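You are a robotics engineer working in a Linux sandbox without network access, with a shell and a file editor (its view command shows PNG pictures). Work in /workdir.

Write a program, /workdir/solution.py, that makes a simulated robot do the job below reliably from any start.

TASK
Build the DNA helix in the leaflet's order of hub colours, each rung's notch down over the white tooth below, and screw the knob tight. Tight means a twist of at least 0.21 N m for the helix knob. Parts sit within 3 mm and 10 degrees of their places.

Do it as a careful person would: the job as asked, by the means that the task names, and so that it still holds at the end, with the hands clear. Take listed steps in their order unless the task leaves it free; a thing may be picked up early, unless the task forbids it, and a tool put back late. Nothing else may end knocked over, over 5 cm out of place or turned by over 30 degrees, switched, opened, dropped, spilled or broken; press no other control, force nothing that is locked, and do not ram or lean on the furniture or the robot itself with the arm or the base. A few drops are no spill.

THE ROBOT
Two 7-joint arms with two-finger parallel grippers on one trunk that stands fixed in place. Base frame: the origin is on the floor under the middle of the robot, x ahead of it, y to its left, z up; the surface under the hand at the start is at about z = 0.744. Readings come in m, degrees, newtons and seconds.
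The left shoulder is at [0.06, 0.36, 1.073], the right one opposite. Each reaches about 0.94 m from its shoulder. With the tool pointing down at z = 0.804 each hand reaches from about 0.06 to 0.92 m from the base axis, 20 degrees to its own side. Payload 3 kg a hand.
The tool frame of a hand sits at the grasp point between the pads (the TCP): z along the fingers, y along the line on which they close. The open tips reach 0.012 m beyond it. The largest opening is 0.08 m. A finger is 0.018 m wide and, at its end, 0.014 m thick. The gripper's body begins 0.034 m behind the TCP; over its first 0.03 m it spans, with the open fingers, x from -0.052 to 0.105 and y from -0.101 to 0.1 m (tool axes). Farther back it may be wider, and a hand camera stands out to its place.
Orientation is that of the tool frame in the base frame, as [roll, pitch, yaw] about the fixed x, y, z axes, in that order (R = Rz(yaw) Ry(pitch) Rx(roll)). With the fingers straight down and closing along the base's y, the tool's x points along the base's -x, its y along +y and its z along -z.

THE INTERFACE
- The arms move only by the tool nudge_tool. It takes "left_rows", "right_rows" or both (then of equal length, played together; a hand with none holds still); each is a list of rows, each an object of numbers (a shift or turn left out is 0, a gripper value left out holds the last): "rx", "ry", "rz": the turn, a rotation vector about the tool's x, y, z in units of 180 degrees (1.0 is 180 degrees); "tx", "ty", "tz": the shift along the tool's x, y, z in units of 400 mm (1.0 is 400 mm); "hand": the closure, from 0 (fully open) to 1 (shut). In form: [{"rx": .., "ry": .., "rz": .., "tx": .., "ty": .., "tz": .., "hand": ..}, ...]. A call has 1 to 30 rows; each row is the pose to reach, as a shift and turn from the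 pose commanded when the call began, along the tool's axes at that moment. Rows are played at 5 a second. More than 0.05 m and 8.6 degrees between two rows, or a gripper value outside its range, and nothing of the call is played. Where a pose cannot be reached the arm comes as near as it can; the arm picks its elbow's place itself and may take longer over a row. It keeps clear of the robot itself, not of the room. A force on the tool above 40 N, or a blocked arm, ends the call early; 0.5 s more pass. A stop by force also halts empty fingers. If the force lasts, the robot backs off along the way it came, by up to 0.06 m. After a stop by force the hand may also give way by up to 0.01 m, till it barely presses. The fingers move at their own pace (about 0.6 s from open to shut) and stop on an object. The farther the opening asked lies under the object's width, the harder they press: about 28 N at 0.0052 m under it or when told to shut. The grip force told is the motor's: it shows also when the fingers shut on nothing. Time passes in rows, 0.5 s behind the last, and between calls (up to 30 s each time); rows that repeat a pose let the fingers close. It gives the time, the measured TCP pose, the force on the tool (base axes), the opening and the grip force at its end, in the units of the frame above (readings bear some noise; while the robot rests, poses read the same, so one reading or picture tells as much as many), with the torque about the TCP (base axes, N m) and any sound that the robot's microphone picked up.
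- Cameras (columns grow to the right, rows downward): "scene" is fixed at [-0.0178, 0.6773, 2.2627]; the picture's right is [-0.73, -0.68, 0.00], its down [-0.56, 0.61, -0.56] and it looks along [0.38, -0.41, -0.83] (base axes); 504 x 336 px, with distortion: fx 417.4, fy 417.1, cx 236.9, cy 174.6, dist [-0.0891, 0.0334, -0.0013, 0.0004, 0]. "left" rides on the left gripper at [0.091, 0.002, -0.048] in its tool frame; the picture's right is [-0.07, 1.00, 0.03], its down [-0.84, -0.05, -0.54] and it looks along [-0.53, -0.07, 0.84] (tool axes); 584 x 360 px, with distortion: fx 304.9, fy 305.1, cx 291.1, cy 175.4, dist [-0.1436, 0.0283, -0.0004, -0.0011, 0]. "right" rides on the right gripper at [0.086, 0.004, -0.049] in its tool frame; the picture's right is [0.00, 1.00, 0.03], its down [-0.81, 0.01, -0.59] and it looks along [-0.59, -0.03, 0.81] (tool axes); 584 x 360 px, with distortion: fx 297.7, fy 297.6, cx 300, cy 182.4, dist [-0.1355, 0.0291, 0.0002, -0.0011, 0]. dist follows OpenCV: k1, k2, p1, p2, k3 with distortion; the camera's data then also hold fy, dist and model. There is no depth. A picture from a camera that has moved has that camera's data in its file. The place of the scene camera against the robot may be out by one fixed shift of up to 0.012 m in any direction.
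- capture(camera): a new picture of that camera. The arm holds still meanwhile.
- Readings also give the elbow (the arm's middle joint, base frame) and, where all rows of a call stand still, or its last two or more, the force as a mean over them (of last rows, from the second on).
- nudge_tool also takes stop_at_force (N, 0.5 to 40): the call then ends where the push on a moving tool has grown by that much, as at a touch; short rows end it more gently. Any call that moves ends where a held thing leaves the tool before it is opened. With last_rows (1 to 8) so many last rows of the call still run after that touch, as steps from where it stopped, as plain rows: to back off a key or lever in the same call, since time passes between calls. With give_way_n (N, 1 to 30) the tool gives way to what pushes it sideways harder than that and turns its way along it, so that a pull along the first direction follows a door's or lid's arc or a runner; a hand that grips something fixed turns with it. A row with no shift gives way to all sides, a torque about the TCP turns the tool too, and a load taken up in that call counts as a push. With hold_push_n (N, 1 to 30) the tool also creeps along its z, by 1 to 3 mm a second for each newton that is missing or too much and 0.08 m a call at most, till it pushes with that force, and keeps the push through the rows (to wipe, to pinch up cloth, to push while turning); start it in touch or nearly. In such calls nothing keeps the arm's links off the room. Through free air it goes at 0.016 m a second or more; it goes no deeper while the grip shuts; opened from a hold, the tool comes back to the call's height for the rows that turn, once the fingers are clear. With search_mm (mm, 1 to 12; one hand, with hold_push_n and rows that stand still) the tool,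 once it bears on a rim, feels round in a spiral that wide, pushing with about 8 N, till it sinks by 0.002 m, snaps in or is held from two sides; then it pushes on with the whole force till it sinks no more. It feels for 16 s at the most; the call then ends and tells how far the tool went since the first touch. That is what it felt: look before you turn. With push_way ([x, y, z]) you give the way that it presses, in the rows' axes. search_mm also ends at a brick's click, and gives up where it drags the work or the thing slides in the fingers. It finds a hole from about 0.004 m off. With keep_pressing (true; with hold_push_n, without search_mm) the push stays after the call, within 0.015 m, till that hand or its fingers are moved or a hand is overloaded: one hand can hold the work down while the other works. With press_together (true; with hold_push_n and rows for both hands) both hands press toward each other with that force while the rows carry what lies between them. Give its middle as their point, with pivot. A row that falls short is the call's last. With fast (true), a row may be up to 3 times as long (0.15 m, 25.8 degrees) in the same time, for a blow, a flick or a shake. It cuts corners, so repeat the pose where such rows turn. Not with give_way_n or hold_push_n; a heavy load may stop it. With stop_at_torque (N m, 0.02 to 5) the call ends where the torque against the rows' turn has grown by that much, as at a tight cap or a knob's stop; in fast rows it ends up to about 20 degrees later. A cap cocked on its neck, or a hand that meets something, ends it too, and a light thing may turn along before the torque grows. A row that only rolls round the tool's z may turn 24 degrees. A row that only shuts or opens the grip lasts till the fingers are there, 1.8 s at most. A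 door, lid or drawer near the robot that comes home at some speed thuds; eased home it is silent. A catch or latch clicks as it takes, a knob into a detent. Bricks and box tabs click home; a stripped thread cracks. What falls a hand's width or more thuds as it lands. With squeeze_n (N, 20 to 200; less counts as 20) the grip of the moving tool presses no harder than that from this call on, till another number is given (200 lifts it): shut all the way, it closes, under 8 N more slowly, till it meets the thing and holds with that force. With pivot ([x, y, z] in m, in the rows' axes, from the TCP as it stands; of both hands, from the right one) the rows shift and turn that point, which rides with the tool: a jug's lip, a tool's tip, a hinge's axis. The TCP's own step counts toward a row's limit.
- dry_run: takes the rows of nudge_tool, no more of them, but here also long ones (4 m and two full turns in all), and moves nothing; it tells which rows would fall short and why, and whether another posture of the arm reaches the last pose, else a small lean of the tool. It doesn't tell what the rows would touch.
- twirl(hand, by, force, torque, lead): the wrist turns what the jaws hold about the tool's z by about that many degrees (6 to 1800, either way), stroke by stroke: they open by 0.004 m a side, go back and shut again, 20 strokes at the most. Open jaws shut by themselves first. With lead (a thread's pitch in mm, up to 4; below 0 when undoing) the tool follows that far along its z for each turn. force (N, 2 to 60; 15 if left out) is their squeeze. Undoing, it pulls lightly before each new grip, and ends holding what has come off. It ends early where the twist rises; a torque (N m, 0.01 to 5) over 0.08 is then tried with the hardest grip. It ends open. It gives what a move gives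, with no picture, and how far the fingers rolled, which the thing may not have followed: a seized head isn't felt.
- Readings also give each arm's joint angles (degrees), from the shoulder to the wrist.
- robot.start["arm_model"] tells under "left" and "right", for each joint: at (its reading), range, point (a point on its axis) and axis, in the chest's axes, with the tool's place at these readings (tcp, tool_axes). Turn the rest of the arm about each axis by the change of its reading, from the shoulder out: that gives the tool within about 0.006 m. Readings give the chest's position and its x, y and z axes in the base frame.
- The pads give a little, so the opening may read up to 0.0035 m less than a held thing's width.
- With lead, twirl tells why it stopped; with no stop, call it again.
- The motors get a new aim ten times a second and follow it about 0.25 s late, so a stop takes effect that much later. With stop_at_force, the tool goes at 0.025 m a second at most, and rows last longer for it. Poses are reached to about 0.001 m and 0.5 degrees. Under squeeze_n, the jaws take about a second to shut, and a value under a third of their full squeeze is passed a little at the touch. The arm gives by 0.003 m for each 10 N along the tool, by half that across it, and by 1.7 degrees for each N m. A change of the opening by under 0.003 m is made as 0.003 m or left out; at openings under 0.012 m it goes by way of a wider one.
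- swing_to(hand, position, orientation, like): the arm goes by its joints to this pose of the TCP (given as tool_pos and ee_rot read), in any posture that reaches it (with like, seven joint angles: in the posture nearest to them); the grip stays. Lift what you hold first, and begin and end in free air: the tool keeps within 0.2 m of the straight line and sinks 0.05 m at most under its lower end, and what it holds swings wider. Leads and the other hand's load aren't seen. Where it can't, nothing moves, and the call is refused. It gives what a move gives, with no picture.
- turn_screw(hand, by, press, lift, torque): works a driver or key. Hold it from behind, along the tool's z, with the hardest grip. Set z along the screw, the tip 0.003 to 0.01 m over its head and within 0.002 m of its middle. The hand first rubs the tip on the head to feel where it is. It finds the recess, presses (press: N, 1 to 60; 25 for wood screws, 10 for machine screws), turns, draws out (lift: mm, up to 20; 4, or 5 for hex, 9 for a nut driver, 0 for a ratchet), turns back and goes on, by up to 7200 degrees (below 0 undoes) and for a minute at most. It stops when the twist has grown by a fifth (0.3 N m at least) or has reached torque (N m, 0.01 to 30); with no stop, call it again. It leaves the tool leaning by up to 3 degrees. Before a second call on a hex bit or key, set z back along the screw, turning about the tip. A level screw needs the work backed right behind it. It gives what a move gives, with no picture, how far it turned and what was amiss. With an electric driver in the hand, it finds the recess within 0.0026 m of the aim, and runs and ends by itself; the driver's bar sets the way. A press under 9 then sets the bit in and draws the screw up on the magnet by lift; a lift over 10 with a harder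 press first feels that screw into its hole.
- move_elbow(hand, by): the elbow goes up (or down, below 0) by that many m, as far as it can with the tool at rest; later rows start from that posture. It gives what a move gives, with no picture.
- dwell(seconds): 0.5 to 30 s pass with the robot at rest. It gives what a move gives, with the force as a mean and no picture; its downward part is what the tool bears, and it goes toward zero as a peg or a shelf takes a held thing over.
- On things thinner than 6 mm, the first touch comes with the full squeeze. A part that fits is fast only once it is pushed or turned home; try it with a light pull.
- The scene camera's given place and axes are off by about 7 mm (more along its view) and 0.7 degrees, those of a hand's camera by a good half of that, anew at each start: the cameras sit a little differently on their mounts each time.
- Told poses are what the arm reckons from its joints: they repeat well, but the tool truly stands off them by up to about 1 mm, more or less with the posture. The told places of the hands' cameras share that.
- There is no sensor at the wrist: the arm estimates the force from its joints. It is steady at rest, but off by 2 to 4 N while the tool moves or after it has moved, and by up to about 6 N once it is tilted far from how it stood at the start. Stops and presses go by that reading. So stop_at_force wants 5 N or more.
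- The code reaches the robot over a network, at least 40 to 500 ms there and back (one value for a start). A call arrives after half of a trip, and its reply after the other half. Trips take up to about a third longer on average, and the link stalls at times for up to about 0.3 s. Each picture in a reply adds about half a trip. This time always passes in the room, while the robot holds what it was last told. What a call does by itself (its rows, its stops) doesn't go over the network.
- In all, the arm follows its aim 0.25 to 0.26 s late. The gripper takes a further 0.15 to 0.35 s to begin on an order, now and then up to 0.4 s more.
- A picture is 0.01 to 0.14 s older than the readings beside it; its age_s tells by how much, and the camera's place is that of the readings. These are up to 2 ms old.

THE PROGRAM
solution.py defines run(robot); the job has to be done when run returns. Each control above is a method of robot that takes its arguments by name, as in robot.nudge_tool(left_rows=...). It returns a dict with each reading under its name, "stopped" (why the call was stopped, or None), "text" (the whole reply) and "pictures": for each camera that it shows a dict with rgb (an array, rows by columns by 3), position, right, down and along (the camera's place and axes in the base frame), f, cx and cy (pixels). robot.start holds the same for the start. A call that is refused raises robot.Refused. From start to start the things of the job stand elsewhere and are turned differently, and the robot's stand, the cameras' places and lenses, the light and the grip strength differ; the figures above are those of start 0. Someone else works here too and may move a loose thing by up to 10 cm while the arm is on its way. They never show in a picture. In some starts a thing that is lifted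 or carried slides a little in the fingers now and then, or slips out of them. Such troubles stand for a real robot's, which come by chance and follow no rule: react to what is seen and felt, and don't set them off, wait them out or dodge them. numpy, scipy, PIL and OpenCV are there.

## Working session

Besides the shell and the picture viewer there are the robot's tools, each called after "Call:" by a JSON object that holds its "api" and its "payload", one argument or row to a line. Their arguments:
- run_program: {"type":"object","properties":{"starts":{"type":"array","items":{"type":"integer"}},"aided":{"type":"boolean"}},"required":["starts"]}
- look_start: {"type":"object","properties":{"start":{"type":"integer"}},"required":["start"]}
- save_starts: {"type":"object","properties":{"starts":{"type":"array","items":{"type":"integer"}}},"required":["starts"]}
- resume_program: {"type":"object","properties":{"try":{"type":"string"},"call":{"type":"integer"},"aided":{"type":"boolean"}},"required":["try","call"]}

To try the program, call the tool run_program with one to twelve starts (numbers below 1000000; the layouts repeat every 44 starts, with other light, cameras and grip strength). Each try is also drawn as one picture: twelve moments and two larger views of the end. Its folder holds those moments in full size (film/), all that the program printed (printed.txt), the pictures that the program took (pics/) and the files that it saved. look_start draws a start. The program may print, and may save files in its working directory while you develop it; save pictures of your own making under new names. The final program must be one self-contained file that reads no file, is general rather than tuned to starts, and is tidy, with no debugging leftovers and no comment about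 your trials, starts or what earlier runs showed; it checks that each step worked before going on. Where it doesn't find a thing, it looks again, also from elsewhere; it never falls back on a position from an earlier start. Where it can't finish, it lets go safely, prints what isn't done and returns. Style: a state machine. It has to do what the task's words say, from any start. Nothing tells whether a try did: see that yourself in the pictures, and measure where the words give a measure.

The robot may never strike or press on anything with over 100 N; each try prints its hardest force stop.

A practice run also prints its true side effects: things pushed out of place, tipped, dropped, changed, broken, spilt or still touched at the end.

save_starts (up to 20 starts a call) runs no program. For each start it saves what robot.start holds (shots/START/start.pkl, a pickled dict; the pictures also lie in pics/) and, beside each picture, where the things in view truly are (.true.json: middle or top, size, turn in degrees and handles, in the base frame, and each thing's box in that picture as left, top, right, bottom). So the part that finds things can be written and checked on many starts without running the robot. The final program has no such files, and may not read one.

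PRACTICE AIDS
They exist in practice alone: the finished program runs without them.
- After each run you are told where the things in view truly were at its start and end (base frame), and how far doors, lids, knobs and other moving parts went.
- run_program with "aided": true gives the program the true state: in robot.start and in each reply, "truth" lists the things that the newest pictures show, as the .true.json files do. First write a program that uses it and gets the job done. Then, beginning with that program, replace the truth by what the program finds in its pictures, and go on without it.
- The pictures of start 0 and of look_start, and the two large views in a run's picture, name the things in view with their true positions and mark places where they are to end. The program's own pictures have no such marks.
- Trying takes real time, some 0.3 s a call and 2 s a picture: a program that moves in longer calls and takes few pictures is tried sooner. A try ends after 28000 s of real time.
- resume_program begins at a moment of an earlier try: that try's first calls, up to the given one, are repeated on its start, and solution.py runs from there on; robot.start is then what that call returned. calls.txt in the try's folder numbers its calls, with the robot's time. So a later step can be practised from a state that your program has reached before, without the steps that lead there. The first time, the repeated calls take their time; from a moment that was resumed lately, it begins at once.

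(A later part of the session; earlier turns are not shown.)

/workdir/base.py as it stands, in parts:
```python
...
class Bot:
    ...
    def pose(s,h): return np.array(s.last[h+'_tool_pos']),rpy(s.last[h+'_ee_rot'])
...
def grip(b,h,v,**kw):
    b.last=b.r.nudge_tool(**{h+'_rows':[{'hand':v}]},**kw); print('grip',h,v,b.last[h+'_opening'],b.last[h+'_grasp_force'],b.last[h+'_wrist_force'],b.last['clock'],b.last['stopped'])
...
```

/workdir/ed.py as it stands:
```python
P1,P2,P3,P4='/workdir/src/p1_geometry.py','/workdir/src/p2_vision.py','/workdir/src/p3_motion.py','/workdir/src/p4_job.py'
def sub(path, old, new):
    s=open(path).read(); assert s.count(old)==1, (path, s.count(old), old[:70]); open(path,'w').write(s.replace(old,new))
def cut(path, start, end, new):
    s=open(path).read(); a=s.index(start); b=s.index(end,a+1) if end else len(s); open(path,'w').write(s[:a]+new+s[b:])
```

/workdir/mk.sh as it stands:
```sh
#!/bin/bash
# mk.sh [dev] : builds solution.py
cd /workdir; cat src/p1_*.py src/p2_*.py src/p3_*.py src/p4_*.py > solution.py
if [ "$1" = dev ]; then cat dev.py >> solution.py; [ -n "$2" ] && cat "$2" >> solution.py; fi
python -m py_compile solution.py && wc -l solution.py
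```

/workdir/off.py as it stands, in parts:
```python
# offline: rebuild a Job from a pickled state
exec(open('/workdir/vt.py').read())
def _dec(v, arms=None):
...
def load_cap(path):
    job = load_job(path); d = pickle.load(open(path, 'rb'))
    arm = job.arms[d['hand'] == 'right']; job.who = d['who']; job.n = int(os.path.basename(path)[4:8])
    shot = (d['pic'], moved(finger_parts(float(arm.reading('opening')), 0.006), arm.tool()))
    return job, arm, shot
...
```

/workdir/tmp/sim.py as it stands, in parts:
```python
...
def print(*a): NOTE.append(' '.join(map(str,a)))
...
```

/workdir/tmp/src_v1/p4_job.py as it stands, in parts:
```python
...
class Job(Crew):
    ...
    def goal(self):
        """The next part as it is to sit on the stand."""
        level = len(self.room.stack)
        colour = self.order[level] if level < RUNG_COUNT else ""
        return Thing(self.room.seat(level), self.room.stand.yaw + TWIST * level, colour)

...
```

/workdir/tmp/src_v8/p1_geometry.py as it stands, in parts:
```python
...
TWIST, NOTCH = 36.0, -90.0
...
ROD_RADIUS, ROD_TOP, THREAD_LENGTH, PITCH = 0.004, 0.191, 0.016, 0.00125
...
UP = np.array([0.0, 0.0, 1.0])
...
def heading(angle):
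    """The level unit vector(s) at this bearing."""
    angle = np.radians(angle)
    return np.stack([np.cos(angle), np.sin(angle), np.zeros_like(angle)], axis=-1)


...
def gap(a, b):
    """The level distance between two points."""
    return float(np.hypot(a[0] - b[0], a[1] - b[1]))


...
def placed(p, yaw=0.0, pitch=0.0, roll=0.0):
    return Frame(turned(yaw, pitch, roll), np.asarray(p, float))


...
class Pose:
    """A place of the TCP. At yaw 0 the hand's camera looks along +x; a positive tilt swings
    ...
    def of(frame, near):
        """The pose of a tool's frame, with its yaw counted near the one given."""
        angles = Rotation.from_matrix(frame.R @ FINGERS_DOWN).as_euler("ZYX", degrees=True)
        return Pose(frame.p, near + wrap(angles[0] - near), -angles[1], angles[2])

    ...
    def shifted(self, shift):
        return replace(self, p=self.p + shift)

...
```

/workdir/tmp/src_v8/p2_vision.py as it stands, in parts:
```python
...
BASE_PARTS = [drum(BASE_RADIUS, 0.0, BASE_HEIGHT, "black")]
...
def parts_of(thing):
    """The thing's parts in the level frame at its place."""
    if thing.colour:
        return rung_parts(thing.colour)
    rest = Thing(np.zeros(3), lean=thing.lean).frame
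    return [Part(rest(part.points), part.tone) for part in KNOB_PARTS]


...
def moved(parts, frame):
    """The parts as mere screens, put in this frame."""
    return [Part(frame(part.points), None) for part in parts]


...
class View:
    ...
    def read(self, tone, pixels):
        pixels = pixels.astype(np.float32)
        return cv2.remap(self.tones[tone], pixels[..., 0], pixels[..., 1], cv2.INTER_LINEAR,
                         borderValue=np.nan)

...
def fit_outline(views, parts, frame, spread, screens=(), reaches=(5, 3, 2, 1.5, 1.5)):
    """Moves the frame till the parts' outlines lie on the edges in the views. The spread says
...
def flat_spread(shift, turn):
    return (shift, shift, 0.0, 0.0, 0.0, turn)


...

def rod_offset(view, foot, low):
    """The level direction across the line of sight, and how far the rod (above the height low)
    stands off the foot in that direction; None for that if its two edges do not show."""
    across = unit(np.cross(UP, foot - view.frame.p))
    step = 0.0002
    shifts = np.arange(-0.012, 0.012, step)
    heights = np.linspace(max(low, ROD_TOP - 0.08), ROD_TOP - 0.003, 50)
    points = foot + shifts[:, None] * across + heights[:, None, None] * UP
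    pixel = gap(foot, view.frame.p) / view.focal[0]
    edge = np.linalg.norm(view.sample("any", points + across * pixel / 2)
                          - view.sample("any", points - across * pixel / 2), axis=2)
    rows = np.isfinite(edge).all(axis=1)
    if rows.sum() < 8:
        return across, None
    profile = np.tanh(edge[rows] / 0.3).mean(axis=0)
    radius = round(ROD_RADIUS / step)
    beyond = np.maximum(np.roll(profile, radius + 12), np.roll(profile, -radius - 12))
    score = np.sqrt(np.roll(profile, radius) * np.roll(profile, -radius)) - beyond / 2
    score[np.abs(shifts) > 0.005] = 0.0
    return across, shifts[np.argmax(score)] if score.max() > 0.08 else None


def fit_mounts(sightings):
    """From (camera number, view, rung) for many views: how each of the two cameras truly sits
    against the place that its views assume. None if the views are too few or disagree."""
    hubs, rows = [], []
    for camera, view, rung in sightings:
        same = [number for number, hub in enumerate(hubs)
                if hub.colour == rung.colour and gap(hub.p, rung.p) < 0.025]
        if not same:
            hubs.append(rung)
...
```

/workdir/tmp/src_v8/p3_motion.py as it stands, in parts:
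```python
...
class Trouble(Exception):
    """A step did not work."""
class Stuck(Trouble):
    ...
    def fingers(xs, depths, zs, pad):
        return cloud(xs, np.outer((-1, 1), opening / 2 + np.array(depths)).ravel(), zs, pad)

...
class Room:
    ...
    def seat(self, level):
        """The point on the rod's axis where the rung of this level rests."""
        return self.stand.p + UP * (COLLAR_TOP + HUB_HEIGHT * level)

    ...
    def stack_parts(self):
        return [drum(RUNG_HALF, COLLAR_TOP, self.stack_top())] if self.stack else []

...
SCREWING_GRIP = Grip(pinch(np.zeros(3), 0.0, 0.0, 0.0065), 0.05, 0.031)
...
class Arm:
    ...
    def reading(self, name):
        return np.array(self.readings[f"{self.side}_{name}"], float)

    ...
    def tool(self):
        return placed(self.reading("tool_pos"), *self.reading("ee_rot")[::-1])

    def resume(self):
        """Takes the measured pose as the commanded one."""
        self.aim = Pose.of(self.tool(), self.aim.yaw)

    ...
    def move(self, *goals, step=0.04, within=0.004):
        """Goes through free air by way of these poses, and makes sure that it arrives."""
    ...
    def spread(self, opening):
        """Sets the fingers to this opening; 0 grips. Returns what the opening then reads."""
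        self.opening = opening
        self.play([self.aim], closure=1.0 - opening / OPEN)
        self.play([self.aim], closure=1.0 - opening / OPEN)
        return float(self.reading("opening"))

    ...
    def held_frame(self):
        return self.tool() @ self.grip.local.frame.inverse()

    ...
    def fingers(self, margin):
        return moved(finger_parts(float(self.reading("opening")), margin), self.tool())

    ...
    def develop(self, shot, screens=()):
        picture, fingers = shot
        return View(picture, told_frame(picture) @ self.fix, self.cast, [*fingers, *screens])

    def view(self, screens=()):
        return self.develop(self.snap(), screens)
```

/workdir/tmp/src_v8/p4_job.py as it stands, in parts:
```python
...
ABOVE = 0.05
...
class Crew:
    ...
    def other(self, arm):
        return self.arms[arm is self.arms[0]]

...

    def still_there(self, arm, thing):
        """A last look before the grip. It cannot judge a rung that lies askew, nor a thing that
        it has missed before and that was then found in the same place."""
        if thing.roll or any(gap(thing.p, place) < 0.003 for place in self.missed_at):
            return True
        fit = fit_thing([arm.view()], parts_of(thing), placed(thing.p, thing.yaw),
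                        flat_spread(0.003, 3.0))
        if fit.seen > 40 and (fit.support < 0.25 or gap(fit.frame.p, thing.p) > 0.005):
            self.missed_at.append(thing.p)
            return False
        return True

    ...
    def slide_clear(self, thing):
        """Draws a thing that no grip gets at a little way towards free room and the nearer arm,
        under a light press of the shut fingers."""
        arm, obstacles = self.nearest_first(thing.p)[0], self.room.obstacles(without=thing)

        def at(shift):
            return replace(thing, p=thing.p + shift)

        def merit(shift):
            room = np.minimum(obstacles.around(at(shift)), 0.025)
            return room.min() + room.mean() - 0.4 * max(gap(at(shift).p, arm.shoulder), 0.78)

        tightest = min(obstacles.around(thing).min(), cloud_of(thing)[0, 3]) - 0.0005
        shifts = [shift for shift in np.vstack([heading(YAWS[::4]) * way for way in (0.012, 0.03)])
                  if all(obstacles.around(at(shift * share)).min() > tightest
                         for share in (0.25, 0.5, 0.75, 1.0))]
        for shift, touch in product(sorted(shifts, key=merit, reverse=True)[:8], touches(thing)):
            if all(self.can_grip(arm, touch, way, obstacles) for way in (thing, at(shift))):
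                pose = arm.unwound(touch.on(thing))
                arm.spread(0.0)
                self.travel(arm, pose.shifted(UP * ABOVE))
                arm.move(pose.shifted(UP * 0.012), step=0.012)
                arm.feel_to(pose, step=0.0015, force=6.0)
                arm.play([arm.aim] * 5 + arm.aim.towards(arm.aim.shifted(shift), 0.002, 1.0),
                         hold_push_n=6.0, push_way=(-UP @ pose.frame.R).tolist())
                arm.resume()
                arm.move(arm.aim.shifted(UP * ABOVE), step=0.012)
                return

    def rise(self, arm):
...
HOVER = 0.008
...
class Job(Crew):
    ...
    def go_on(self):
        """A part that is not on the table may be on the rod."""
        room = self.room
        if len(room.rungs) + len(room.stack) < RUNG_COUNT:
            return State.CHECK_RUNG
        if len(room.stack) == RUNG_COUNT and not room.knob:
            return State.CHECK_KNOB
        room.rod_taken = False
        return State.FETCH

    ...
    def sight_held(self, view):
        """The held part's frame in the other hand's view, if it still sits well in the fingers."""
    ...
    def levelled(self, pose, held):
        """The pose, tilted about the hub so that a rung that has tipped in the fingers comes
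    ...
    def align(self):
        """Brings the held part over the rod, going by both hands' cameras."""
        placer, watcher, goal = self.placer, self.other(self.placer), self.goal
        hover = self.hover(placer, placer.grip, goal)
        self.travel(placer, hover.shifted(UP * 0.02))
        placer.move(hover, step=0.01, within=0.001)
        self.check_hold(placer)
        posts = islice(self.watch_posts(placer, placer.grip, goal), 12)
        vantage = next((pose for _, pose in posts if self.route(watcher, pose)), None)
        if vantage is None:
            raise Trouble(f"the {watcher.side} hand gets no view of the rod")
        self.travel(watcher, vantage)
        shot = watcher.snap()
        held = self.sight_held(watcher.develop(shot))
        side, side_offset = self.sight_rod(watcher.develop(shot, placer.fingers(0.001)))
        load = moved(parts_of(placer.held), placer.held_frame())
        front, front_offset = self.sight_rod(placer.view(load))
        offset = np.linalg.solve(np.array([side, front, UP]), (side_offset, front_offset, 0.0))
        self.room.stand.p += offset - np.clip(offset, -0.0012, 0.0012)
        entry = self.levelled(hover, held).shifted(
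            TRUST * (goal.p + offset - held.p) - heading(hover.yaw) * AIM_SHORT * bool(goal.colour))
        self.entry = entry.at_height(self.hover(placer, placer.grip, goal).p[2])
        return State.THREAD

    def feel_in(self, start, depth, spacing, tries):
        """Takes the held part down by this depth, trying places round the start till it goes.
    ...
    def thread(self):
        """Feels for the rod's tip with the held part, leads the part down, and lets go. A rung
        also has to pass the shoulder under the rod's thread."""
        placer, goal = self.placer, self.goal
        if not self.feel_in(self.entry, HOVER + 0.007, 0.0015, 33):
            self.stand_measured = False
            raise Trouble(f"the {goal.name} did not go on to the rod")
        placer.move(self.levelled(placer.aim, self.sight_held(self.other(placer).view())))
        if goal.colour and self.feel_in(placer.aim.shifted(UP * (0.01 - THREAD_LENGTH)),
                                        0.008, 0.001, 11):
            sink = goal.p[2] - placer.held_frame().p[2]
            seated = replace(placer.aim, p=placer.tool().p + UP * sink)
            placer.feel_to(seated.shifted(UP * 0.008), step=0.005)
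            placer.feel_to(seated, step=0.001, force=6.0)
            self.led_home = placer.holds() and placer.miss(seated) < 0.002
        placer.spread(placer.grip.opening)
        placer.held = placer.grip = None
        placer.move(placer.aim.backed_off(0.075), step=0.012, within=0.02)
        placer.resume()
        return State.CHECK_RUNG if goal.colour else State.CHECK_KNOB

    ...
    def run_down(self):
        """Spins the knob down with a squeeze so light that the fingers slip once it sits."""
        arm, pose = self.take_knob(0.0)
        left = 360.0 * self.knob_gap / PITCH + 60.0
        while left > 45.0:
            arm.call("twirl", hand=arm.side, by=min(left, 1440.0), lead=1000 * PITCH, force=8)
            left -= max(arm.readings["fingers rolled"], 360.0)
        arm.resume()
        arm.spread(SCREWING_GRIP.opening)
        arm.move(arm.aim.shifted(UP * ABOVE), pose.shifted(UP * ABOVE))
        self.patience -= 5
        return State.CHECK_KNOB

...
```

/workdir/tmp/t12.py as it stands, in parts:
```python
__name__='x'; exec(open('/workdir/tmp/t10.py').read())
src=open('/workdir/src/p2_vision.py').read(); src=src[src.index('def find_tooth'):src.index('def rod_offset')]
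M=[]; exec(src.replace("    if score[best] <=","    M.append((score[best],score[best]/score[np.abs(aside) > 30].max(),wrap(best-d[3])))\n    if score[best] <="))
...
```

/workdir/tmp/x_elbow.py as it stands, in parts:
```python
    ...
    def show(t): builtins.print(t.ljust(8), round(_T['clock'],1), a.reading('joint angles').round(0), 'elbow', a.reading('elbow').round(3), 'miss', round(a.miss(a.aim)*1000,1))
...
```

```bash
cd /workdir; cp -r src tmp/src_v8b; cat > tmp/e9.py <<'E'
import sys; sys.path.insert(0,'/workdir')
from ed import *
sub(P2,'''    stands off the foot in that direction; None for that if its two edges do not show."""''',
'''    stands off the foot in that direction; None for that if its two edges do not show close by."""''')
sub(P2,'''    score[np.abs(shifts) > 0.005] = 0.0
    return across, shifts[np.argmax(score)] if score.max() > 0.08 else None
''','''    score *= np.maximum(1.0 - (shifts / 0.006) ** 2, 0.0)
    offset = shifts[np.argmax(score)]
    return across, offset if score.max() > 0.08 and abs(offset) < 0.0025 else None
''')
sub(P4,'''    def still_there(self, arm, thing):
        """A last look before the grip. It cannot judge a rung that lies askew, nor a thing that
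        it has missed before and that was then found in the same place."""
        if thing.roll or any(gap(thing.p, place) < 0.003 for place in self.missed_at):
            return True
''','''    def missed_before(self, place):
        """Whether a last look has missed a thing here that was then found here after all."""
        return any(np.linalg.norm(place - missed) < 0.003 for missed in self.missed_at)

    def still_there(self, arm, thing):
        """A last look before the grip. It cannot judge a rung that lies askew."""
        if thing.roll or self.missed_before(thing.p):
            return True
''')
sub(P4,'''        room = self.room
        across, offset = rod_offset(view, room.stand.p, self.goal.p[2] - room.table + 0.006)
        if offset is None:
            self.stand_measured = False
            raise Trouble("the rod is not where it was")
        return across, offset
''','''        room, seat = self.room, self.goal.p
        across, offset = rod_offset(view, room.stand.p, seat[2] - room.table + 0.006)
        if offset is None and not self.missed_before(seat):
            self.missed_at.append(seat)
            self.stand_measured = False
            raise Trouble("the rod is not where it was")
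        return across, offset or 0.0
''')
sub(P4,'''        self.room.stand.p += offset - np.clip(offset, -0.0012, 0.0012)
''','')
sub(P4,'''        if not self.feel_in(self.entry, HOVER + 0.007, 0.0015, 33):
            self.stand_measured = False
            raise Trouble(f"the {goal.name} did not go on to the rod")
        placer.move(self.levelled(placer.aim, self.sight_held(self.other(placer).view())))
''','''        sunk = self.feel_in(self.entry, HOVER + 0.007, 0.0015, 33)
        held = self.sight_held(self.other(placer).view())
        if not sunk or held.p[2] > self.room.table + ROD_TOP - 0.0005:
            self.stand_measured = False
            raise Trouble(f"the {goal.name} did not go on to the rod")
        placer.move(self.levelled(placer.aim, held))
''')
sub(P4,'''        arm.resume()
        arm.spread(SCREWING_GRIP.opening)
        arm.move(arm.aim.shifted(UP * ABOVE), pose.shifted(UP * ABOVE))
''','''        # The last stroke may leave the wrist half a turn on, clockwise.
        arm.aim = Pose.of(arm.tool(), pose.yaw - 75.0)
        arm.spread(SCREWING_GRIP.opening)
        arm.move(arm.aim.shifted(UP * ABOVE), pose.shifted(UP * ABOVE))
''')
E
python tmp/e9.py; ./mk.sh dev; cat vt.py | head -20
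cat > tmp/q7.py <<'E'
exec(open('/workdir/off.py').read())
res=[];C=Counter()
for f in sorted(glob.glob('/workdir/runs/03[59]_*/cap_*_align_*.pkl')):
    job,arm,shot=load_cap(f); p=job.placer
    if arm is p: v=arm.develop(shot,moved(parts_of(p.held),p.held_frame()))
    else: v=arm.develop(shot,p.fingers(0.001))
    low=job.goal.p[2]-job.room.table+.006
    a,o=rod_offset(v,job.room.stand.p,low)
    if o is None or abs(o)>.0017: print(f[14:],len(job.room.stack),o and round(o*1000,1))
    C['n']+=1
    for s in (.004,-.008,.03,-.06):
        C[s]+=rod_offset(v,job.room.stand.p+a*s,low)[1] is not None
print(C)
E
python tmp/q7.py
python - <<'E'
import re,glob
# wrist turn left by twirl, from the last joint and the yaw
import numpy as np
out=[]
for f in glob.glob('/workdir/runs/0[23]*/log.txt'):
    y0=None
    for l in open(f):
        m=re.search(r'(nudge|twirl) \w \d+ \{.*?\} \[[^]]*\] \[([^]]*)\]',l)
        if not m: continue
        y=float(m[2].split(',')[2])
        if m[1]=='nudge': y0=y
        else: out.append(round((y-y0+75+180)%360-180-75))
print(len(out),sorted(out)[:4],sorted(out)[-4:])
E
```

```text
2472 solution.py
# offline helpers for the vision part
import pickle,glob,json,time,sys
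import os
for _f in sorted(glob.glob('/workdir/src/p[1-4]_*.py')): exec(compile(open(_f).read(),_f,'exec'))
def snaps(run,tag='*'):
    out=[]
    for f in sorted(glob.glob(f'/workdir/runs/{run}/snap_*_{tag}.pkl')):
        d=pickle.load(open(f,'rb')); d['name']=os.path.basename(f)[5:-4]
        c=np.array(d['pic']['position']); r=d['read']
        d['hand']=min(('left','right'),key=lambda h:np.linalg.norm(c-r[h+'_tool_pos']))
        e=r[d['hand']+'_ee_rot']; d['tool']=placed(r[d['hand']+'_tool_pos'],e[2],e[1],e[0]); d['opening']=r[d['hand']+'_opening']
        out.append(d)
    return out
def truth(s):
    things={}
    for f in glob.glob(f'/workdir/shots/{s}/pics/*.true.json'):
        for t in json.load(open(f))['things']: things[(t['name'],tuple(t['centre']))]=t
    return list(things.values())
def mkview(d,cast,fix=None):
    fr=told_frame(d['pic'])
035_start26/cap_0470_align_right.pkl 3 1.8
035_start26/cap_0526_align_right.pkl 3 2.2
035_start26/cap_0751_align_right.pkl 8 1.8
035_start36/cap_1149_align_left.pkl 10 None
035_start39/cap_0859_align_left.pkl 10 -2.2
039_start192/cap_0969_align_left.pkl 9 -2.2
039_start30/cap_0263_align_right.pkl 2 1.8
039_start34/cap_1023_align_right.pkl 10 -2.2
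039_start40/cap_0172_align_left.pkl 0 -1.8
039_start40/cap_0756_align_right.pkl 10 None
Counter({'n': 524, -0.008: 437, 0.03: 199, -0.06: 181, 0.004: 31})
110 [-254, -245, -237, -182] [26, 39, 61, 70]
```

```bash
cd /workdir; cat > tmp/e10.py <<'E'
import sys; sys.path.insert(0,'/workdir')
from ed import *
sub(P4,'''        left = 360.0 * self.knob_gap / PITCH + 60.0
''','''        left, last_joint = 360.0 * self.knob_gap / PITCH + 60.0, arm.reading("joint angles")[-1]
''')
sub(P4,'''        # The last stroke may leave the wrist half a turn on, clockwise.
        arm.aim = Pose.of(arm.tool(), pose.yaw - 75.0)
''','''        # The hand may end half a turn on, and only the last joint tells which way round.
        wound = arm.sign * (arm.reading("joint angles")[-1] - last_joint)
        arm.aim = Pose.of(arm.tool(), pose.yaw + wound)
''')
E
python tmp/e10.py; grep -n "def fit_outline" -B3 -A52 src/p2_vision.py; grep -n "^BASE_PARTS\|^ROD_PARTS" -A1 src/p2_vision.py; grep -n "def fit_thing" -A22 src/p2_vision.py;  grep -n "def fit_threaded" -A14 src/p2_vision.py
```

```text
240-    return frame @ placed(change[:3], change[5], change[4], change[3])
241-
242-
243:def fit_outline(views, parts, frame, spread, screens=(), reaches=(5, 3, 2, 1.5, 1.5)):
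244-    """Moves the frame till the parts' outlines lie on the edges in the views. The spread says
245-    how far it may be off along and about its x, y and z. Blur makes a thing look a little larger
246-    or smaller all round, which is fitted too. Support is the share of the outline in view that
247-    found its edge."""
248-    spread = np.append(spread, SWELL)
249-    change = np.zeros(7)
250-    support = seen = 0
251-    for reach in reaches:
252-        now = nudged(frame, change * spread)
253-        probes = [nudged(frame, (change + 0.01 * axis) * spread) for axis in np.eye(6, 7)]
254-        slopes, offsets, seen = [np.zeros((0, 7))], [np.zeros(0)], 0
255-        for view in views:
256-            for tone, points, normals in outline(view, now, parts, screens):
257-                pixels = view.project(now(points))
258-                offset, found, visible = edges(view, tone, pixels + normals * SWELL * change[6],
259-                                               normals, reach)
260-                slope = [np.sum((view.project(probe(points)) - pixels) * normals, axis=1) / 0.01
261-                         for probe in probes] + [np.full(len(points), SWELL)]
262-                slopes.append(np.transpose(slope)[found])
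263-                offsets.append(offset[found])
264-                seen += int(visible.sum())
265-        slopes, offsets = np.vstack(slopes), np.concatenate(offsets)
266-        step = np.zeros(7)
267-        for width in (reach, reach / 2, reach / 3, reach / 3):
268-            weights = 0.5 / (1 + ((offsets - slopes @ step) / width) ** 2) ** 2
269-            weighted = slopes.T * weights
270-            step = np.linalg.solve(weighted @ slopes + np.eye(7), weighted @ offsets - change)
271-        change += step
272-        support = np.sum(np.abs(offsets - slopes @ step) < 1.0) / max(seen, 1)
273-    return Fit(nudged(frame, change * spread), support, seen)
274-
275-
276-def fit_thing(views, parts, frame, spread, screens=()):
277-    """The bars pin a rung down except along their length, so several places are tried."""
278-    fits = [fit_outline(views, parts, frame @ placed((slide, 0.0, 0.0)), spread, screens)
279-            for slide in (0.0, 0.005, -0.005)]
280-    return max(fits, key=lambda fit: fit.support)
281-
282-
283-def flat_spread(shift, turn):
284-    return (shift, shift, 0.0, 0.0, 0.0, turn)
285-
286-
287-def upright(frame, colour=""):
288-    return Thing(frame.p, bearing(frame.R[:, 0]), colour)
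289-
290-
291-# ---------------------------------------------------------------------------- finding things
292-YAWS = np.arange(0.0, 360.0, 4.0)
293-
294-
295-def bar_match(views, hub, colour):
33:BASE_PARTS = [drum(BASE_RADIUS, 0.0, BASE_HEIGHT, "black")]
34:ROD_PARTS = [drum(ROD_RADIUS, COLLAR_TOP, ROD_TOP, "any")]
35-STAND_PARTS = BASE_PARTS + ROD_PARTS + [drum(HUB_RADIUS, COLLAR_TOP, COLLAR_TOP, "any")]
276:def fit_thing(views, parts, frame, spread, screens=()):
277-    """The bars pin a rung down except along their length, so several places are tried."""
278-    fits = [fit_outline(views, parts, frame @ placed((slide, 0.0, 0.0)), spread, screens)
279-            for slide in (0.0, 0.005, -0.005)]
280-    return max(fits, key=lambda fit: fit.support)
281-
282-
283-def flat_spread(shift, turn):
284-    return (shift, shift, 0.0, 0.0, 0.0, turn)
285-
286-
287-def upright(frame, colour=""):
288-    return Thing(frame.p, bearing(frame.R[:, 0]), colour)
289-
290-
291-# ---------------------------------------------------------------------------- finding things
292-YAWS = np.arange(0.0, 360.0, 4.0)
293-
294-
295-def bar_match(views, hub, colour):
296-    """For each of the YAWS, from 0 to 1, how well a rung's two bars show around this point."""
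297-    spokes = heading(YAWS)[:, None] * np.linspace(0.021, 0.044, 8)[:, None]
298-    own, other = (mean_seen(np.hstack([view.paint(tone, hub + side * spokes) for view in views]).T, 8)
366:def fit_threaded(views, rung, foot):
367-    """The fit of a rung on the rod, which may be down at its place or up on the tooth."""
368-    rod = moved([drum(ROD_RADIUS, rung.p[2] - foot[2] + HUB_HEIGHT, ROD_TOP)], placed(foot))
369-    fits = [fit_outline(views, parts_of(rung), placed(rung.p + UP * lift, rung.yaw),
370-                        (0.0004, 0.0004, 0.003, 1.5, 1.5, 3.0), rod) for lift in (0.0, 0.0035)]
371-    return max(fits, key=lambda fit: fit.support)
372-
373-
374-def find_threaded(views, goal, foot):
375-    """The rung of the goal's colour that is on the rod at about its height, however turned."""
376-    bars = bar_match(views, goal.p + UP * BAR_HIGH, goal.colour)
377-    top = goal.p + UP * HUB_HEIGHT + 0.011 * heading(YAWS)[None]
378-    hub = mean_seen(np.ravel([view.paint(goal.colour, top) for view in views]))
379-    fit = fit_threaded(views, replace(goal, yaw=YAWS[np.argmax(bars)]), foot)
380-    if bars.max() > 0.45 and hub > 0.5 and fit.support > 0.3:
```

```bash
cd /workdir; cat > tmp/q8.py <<'E'
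exec(open('/workdir/off.py').read())
import inspect
src=open('/workdir/src/p2_vision.py').read(); i=src.index('def rod_offset'); j=src.index('def fit_mounts')
exec(src[i:j].replace('def rod_offset','def rod_score').replace('return across, None','return across,0,0').replace('return across, offset if score.max() > 0.08 and abs(offset) < 0.0025 else None','return across,offset,score.max()'))
rng=np.random.default_rng(0); R=[]
for f in sorted(glob.glob('/workdir/runs/03[59]_*/cap_*_align_*.pkl')):
    job,arm,shot=load_cap(f); p=job.placer; room=job.room
    load=moved(parts_of(p.held),p.held_frame())
    v=arm.develop(shot,load) if arm is p else arm.develop(shot,p.fingers(0.001))
    low=job.goal.p[2]-room.table+.006
    row=[arm is p,len(room.stack)]
    for d in (0,.008,.03,.06):
        s=heading(rng.uniform(0,360))*d
        a,o,sc=rod_score(v,room.stand.p+s,low)
        if room.stack: top=room.stack[-1]; fit=fit_outline([v],parts_of(top),placed(room.seat(len(room.stack)-1)+s,room.stand.yaw+TWIST*(len(room.stack)-1)),flat_spread(.001,3),load)
        else: fit=fit_outline([v],BASE_PARTS,placed(room.stand.p+s),flat_spread(.001,0),load)
        fb=fit_outline([v],BASE_PARTS+room.stack_parts(),placed(room.stand.p+s),flat_spread(.001,0),load)
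        row+=[sc*(abs(o)<.0025),fit.support,fb.support if fb.seen>20 else np.nan]
    R.append(row)
R=np.array(R,float); np.save('/workdir/tmp/q8.npy',R)
np.set_printoptions(precision=2,suppress=True)
for who in (0,1):
    r=R[R[:,0]==who]; print('placer' if who else 'watcher')
    for k,n in enumerate(('rod','top','base')):
        print(' ',n,'true',np.nanpercentile(r[:,2+k],[0,1,5,50]),*[('d',d,np.nanpercentile(r[:,2+k+3*m],[50,90,97,100])) for m,d in ((1,8),(2,30),(3,60))], np.isnan(r[:,2+k]).mean().round(2))
E
python tmp/q8.py
```

```text
watcher
  rod true [0.   0.33 0.39 0.61] ('d', 8, array([0.17, 0.62, 0.75, 0.83])) ('d', 30, array([0.08, 0.28, 0.55, 0.7 ])) ('d', 60, array([0.06, 0.22, 0.34, 0.59])) 0.0
  top true [0.25 0.3  0.46 0.65] ('d', 8, array([0.22, 0.34, 0.39, 0.48])) ('d', 30, array([0.12, 0.18, 0.23, 0.28])) ('d', 60, array([0.06, 0.12, 0.18, 0.33])) 0.0
  base true [0.49 0.51 0.61 0.84] ('d', 8, array([0.23, 0.4 , 0.53, 0.64])) ('d', 30, array([0.13, 0.25, 0.32, 0.49])) ('d', 60, array([0.12, 0.23, 0.3 , 0.37])) 0.01
placer
  rod true [0.   0.37 0.46 0.6 ] ('d', 8, array([0.2 , 0.53, 0.64, 0.79])) ('d', 30, array([0.08, 0.28, 0.39, 0.84])) ('d', 60, array([0.05, 0.16, 0.23, 0.37])) 0.0
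  top true [0.44 0.47 0.52 0.65] ('d', 8, array([0.16, 0.29, 0.35, 0.92])) ('d', 30, array([0.09, 0.15, 0.19, 0.25])) ('d', 60, array([0.04, 0.13, 0.17, 0.24])) 0.0
  base true [0.39 0.47 0.58 0.86] ('d', 8, array([0.15, 0.35, 0.49, 0.92])) ('d', 30, array([0.1 , 0.21, 0.29, 0.39])) ('d', 60, array([0.13, 0.24, 0.28, 0.36])) 0.15
```

```bash
cd /workdir; cat > tmp/e11.py <<'E'
import sys; sys.path.insert(0,'/workdir')
from ed import *
sub(P2,'score.max() > 0.08 and abs(offset)','score.max() > 0.22 and abs(offset)')
sub(P4,'''        if offset is None and not self.missed_before(seat):
''','''        base = fit_outline([view], BASE_PARTS + room.stack_parts(), room.stand.frame,
                           flat_spread(0.001, 0.0))
        gone = offset is None or base.seen > 20 and base.support < 0.33
        if gone and not self.missed_before(seat):
''')
E
python tmp/e11.py; sed -n 1,240p src/p2_vision.py
```

```text
# ---------------------------------------------------------------------------- shapes
# A part is convex. Its tone names what marks it out in a picture; without one it only hides.
Part = namedtuple("Part", "points tone")


def drum(radius, low, high, tone=None):
    ring = heading(np.arange(0.0, 360.0, 6.0)) * radius
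    return Part(np.vstack([ring + UP * low, ring + UP * high]), tone)


def block(xs, ys, zs, tone=None):
    return Part(np.array(list(product(xs, ys, zs)), float), tone)


@lru_cache
def rung_parts(colour):
    """The hub, the two bars, the two caps, the hub's top face and hole, the tooth and the notch."""
    across, heights = (-BAR_HALF, BAR_HALF), (BAR_LOW, BAR_HIGH)
    tooth = drum(0.003, HUB_HEIGHT, HUB_HEIGHT + TOOTH_HEIGHT).points
    return [drum(HUB_RADIUS, 0.0, HUB_HEIGHT, colour),
            block((-BAR_END, -BAR_ROOT), across, heights, colour),
            block((BAR_ROOT, BAR_END), across, heights, PARTNER[colour]),
            *(block((side * BAR_END, side * RUNG_HALF), (-CAP_HALF, CAP_HALF), (0.001, 0.014))
              for side in (-1, 1)),
            drum(HUB_RADIUS, HUB_HEIGHT, HUB_HEIGHT, "any"),
            drum(HOLE_RADIUS, HUB_HEIGHT, HUB_HEIGHT, "dark"),
            Part(tooth + heading(NOTCH + TWIST) * TOOTH_ORBIT, None),
            block((-0.004, 0.004), (-HUB_RADIUS, -0.012), (0.0, HUB_HEIGHT))]


BASE_PARTS = [drum(BASE_RADIUS, 0.0, BASE_HEIGHT, "black")]
ROD_PARTS = [drum(ROD_RADIUS, COLLAR_TOP, ROD_TOP, "any")]
STAND_PARTS = BASE_PARTS + ROD_PARTS + [drum(HUB_RADIUS, COLLAR_TOP, COLLAR_TOP, "any")]
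KNOB_PARTS = [drum(HEAD_RADIUS, STEM_HEIGHT, KNOB_HEIGHT - 0.001, "black"),
              drum(STEM_RADIUS, 0.0, STEM_HEIGHT, "black")]
TRAY_PARTS = [block((-TRAY_HALF[0], TRAY_HALF[0]), (-TRAY_HALF[1], TRAY_HALF[1]),
                    (0.0, TRAY_RIM), "tan")]


def parts_of(thing):
    """The thing's parts in the level frame at its place."""
    if thing.colour:
        return rung_parts(thing.colour)
    rest = Thing(np.zeros(3), lean=thing.lean).frame
    return [Part(rest(part.points), part.tone) for part in KNOB_PARTS]


def finger_parts(opening, margin):
    """The two fingers in the tool's frame."""
    inner = opening / 2 - margin
    tips = block((-0.009 - margin, 0.009 + margin), (inner, inner + 0.014 + 2 * margin),
                 (0.012 + margin,)).points
    roots = block((-0.012 - margin, 0.012 + margin), (inner, inner + 0.03 + 2 * margin),
                  (-0.04,)).points
    return [Part(np.vstack([tips, roots]) * (1, side, 1), None) for side in (-1, 1)]


def moved(parts, frame):
    """The parts as mere screens, put in this frame."""
    return [Part(frame(part.points), None) for part in parts]


# ---------------------------------------------------------------------------- pictures
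def told_frame(picture):
    axes = np.array([picture["right"], picture["down"], picture["along"]], float).T
    return Frame(Rotation.from_matrix(axes).as_matrix(), np.array(picture["position"], float))


class View:
    """A picture with the place of its camera. What the screens hide reads as NaN."""

    def __init__(self, picture, frame, cast, screens=()):
        self.picture, self.frame, self.cast = picture, frame, cast
        self.focal = np.array([picture["f"], picture.get("fy", picture["f"])])
        self.centre = np.array([picture["cx"], picture["cy"]])
        self.dist = np.array(picture.get("dist", np.zeros(5)), float)
        self.blind = np.zeros(picture["rgb"].shape[:2], np.uint8)
        for screen in screens:
            hull = cv2.convexHull(np.round(self.project(screen.points)).astype(np.int32))
            cv2.fillConvexPoly(self.blind, hull, 1)

    @property
    def rgb(self):
        return (self.picture["rgb"] / self.cast).astype(np.float32)

    def project(self, points, frame=None):
        local = (frame or self.frame).inverse()(points)
        depth = np.maximum(local[..., 2], 0.01)
        x, y = local[..., 0] / depth, local[..., 1] / depth
        k1, k2, p1, p2, k3 = self.dist
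        r2 = np.minimum(x * x + y * y, 3.0)
        gain = 1 + r2 * (k1 + r2 * (k2 + r2 * k3))
        bent = np.stack([x * (gain + 2 * p1 * y) + p2 * (r2 + 2 * x * x),
                         y * (gain + 2 * p2 * x) + p1 * (r2 + 2 * y * y)], axis=-1)
        return np.clip(bent * self.focal + self.centre, -1e4, 1e4)

    def on_level(self, pixel, z):
        """The point at height z that this pixel shows."""
        bent = ((np.asarray(pixel, float) - self.centre) / self.focal).reshape(1, 1, 2)
        flat = cv2.undistortPoints(bent, np.eye(3), self.dist).ravel()
        ray = self.frame.R @ np.append(flat, 1.0)
        return self.frame.p + ray * (z - self.frame.p[2]) / ray[2]

    @cached_property
    def tones(self):
        """For each tone a picture that rises by about 1 from the background to the thing."""
        smooth = cv2.GaussianBlur(self.rgb, (0, 0), 0.6)
        smooth[self.blind > 0] = np.nan
        total = smooth.sum(axis=2) + 15.0
        red, green, blue = np.moveaxis(smooth, 2, 0) / total
        chroma = (red - green) / np.sqrt(2) + 1j * (red + green - 2 * blue) / np.sqrt(6)
        tones = {"dark": -2.0 * np.log(total), "vivid": np.abs(chroma) / 0.25}
        for colour, (hue, span, depth) in PAINTS.items():
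            tint = chroma * np.exp(-1j * np.radians(hue)) / depth
            tones[colour] = np.clip(tint.real - np.abs(tint.imag) / np.tan(np.radians(span)), 0, None)
        tan = (chroma * np.exp(-1j * np.radians(TRAY_HUE))).real
        tones["tan"] = np.clip(tan, 0.0, 0.07) / 0.05
        tones["black"] = tones["dark"] - 0.4 * tones["tan"]
        tones["any"] = np.dstack([tones["dark"], 4 * chroma.real, 4 * chroma.imag])
        return {name: layer.astype(np.float32) for name, layer in tones.items()}

    def read(self, tone, pixels):
        pixels = pixels.astype(np.float32)
        return cv2.remap(self.tones[tone], pixels[..., 0], pixels[..., 1], cv2.INTER_LINEAR,
                         borderValue=np.nan)

    def sample(self, tone, points):
        return self.read(tone, self.project(points))

    def paint(self, colour, points):
        """From 0 to 1, how surely each point shows in this colour."""
        return np.clip((self.sample(colour, points) - 0.4) / 0.2, 0.0, 1.0)

    def shows(self, point):
        return bool(np.isfinite(self.sample("dark", np.reshape(point, (1, 1, 3)))))


def level_grid(middle, half_x, half_y, step):
    """Points of a level patch, rows along x and columns along y."""
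    xs, ys = np.meshgrid(np.arange(-half_x, half_x, step), np.arange(-half_y, half_y, step),
                         indexing="ij")
    return middle + np.stack([xs, ys, np.zeros_like(xs)], axis=-1)


def colour_cast(views, grid):
    """The tint of the grey table, which is the least warm of the large things in this patch."""
    rgb = np.array([cv2.remap(cv2.blur(view.rgb, (7, 7)), view.project(grid).astype(np.float32),
                              None, cv2.INTER_NEAREST) for view in views])
    rgb = rgb[np.isfinite([view.sample("dark", grid) for view in views]) & (rgb.min(axis=3) > 30)]
    tints = rgb / rgb.mean(axis=1, keepdims=True)
    cast = tints[np.argsort(tints[:, 0] - tints[:, 2])[len(tints) // 4]]
    for _ in range(5):
        cast = tints[np.linalg.norm(tints - cast, axis=1) < 0.06].mean(axis=0)
    return cast


def mean_seen(layers, least=1):
    """The mean of the layers without what is hidden, made up with zeros to this many."""
    return np.nansum(layers, axis=0) / np.maximum(np.isfinite(layers).sum(axis=0), least)


def peaks(score, floor, apart):
    """Indices of the local maxima above the floor, best first."""
    crest = cv2.dilate(score, np.ones((apart, apart), np.uint8))
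    found = np.argwhere((score >= crest) & (score > floor))
    return sorted(map(tuple, found), key=lambda index: -score[index])


# ---------------------------------------------------------------------------- outline fitting
SWELL = 0.6
LONG_REACHES = (7, 5, 3, 2, 1.5)
Fit = namedtuple("Fit", "frame support seen")


def outline(view, frame, parts, screens):
    """Yields tone, points (in the thing's frame) and outward picture normals along the parts'
    outlines, without the stretches that lie behind another part, merge with one of the same
    tone, or meet a screen. A flat part is a marking on top, which hides nothing."""
    solids = [frame(part.points) for part in parts] + [screen.points for screen in screens]
    tones = [part.tone for part in parts] + [None] * len(screens)
    marking = [np.ptp(part.points[:, 2]) == 0 for part in parts] + [False] * len(screens)
    depths = [np.linalg.norm(points.mean(axis=0) - view.frame.p) for points in solids[:len(parts)]]
    depths += [0.0] * len(screens)
    flats = [view.project(points) for points in solids]
    rings = [cv2.convexHull(flat.astype(np.float32), returnPoints=False)[:, 0] for flat in flats]
    walls = []
    for flat, ring in zip(flats, rings):
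        sides = np.roll(flat[ring], -1, axis=0) - flat[ring]
        lengths = np.linalg.norm(sides, axis=1) + 1e-9
        walls.append((flat[ring], sides[:, ::-1] * (1, -1) / lengths[:, None], lengths))
    for index, part in enumerate(parts):
        if part.tone is None:
            continue
        _, normals, lengths = walls[index]
        ends = np.cumsum(lengths)
        marks = np.linspace(0.0, ends[-1], int(np.clip(ends[-1] / 2, 8, 400)), endpoint=False)
        side = np.searchsorted(ends, marks, side="right")
        corners = part.points[rings[index]]
        left = ((ends[side] - marks) / lengths[side])[:, None]
        points = corners[side] * left + np.roll(corners, -1, axis=0)[side] * (1 - left)
        pixels = view.project(frame(points))
        depth = np.linalg.norm(frame(points) - view.frame.p, axis=1)
        free = np.ones(len(points), bool)
        for other, (starts, outward, _) in enumerate(walls):
            if other == index or marking[other] or marking[index] and tones[other]:
                continue
            outside = np.max(pixels @ outward.T - np.sum(starts * outward, axis=1), axis=1)
            if tones[other] == part.tone or marking[index] or other >= len(parts):
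                free &= outside > 1.0
            else:
                free &= (outside > -2.0) | (depth < depths[other])
        if free.any():
            yield part.tone, points[free], normals[side][free]


def edges(view, tone, pixels, normals, reach):
    """Where the tone falls off along each normal: the offset in pixels, whether there is such
    an edge, and whether the place shows in the picture at all."""
    steps = np.arange(-reach - 1.5, reach + 1.6, 0.5)
    profile = view.read(tone, pixels[:, None] + steps[:, None] * normals[:, None])
    fall = profile[:, :-4] - profile[:, 4:]
    if tone == "any":
        fall = np.linalg.norm(fall, axis=2)
    visible = np.isfinite(fall).all(axis=1)
    fall = np.nan_to_num(fall)
    steps = steps[2:-2]
    crest = (fall[:, 1:-1] >= fall[:, :-2]) & (fall[:, 1:-1] > fall[:, 2:])
    merit = crest * fall[:, 1:-1] * np.exp(-0.5 * (steps[1:-1] / reach) ** 2)
    best = np.argmax(merit, axis=1)
    before, peak, after = (fall[np.arange(len(fall)), best + shift] for shift in range(3))
    bend = np.maximum(2 * peak - before - after, 1e-6)
    offset = steps[best + 1] + 0.25 * np.clip((after - before) / bend, -1, 1)
    return offset, visible & (merit.max(axis=1) > 0.12), visible


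def nudged(frame, change):
    """The frame after a small shift (m) and turn (degrees) along its own x, y, z."""
    return frame @ placed(change[:3], change[5], change[4], change[3])
```

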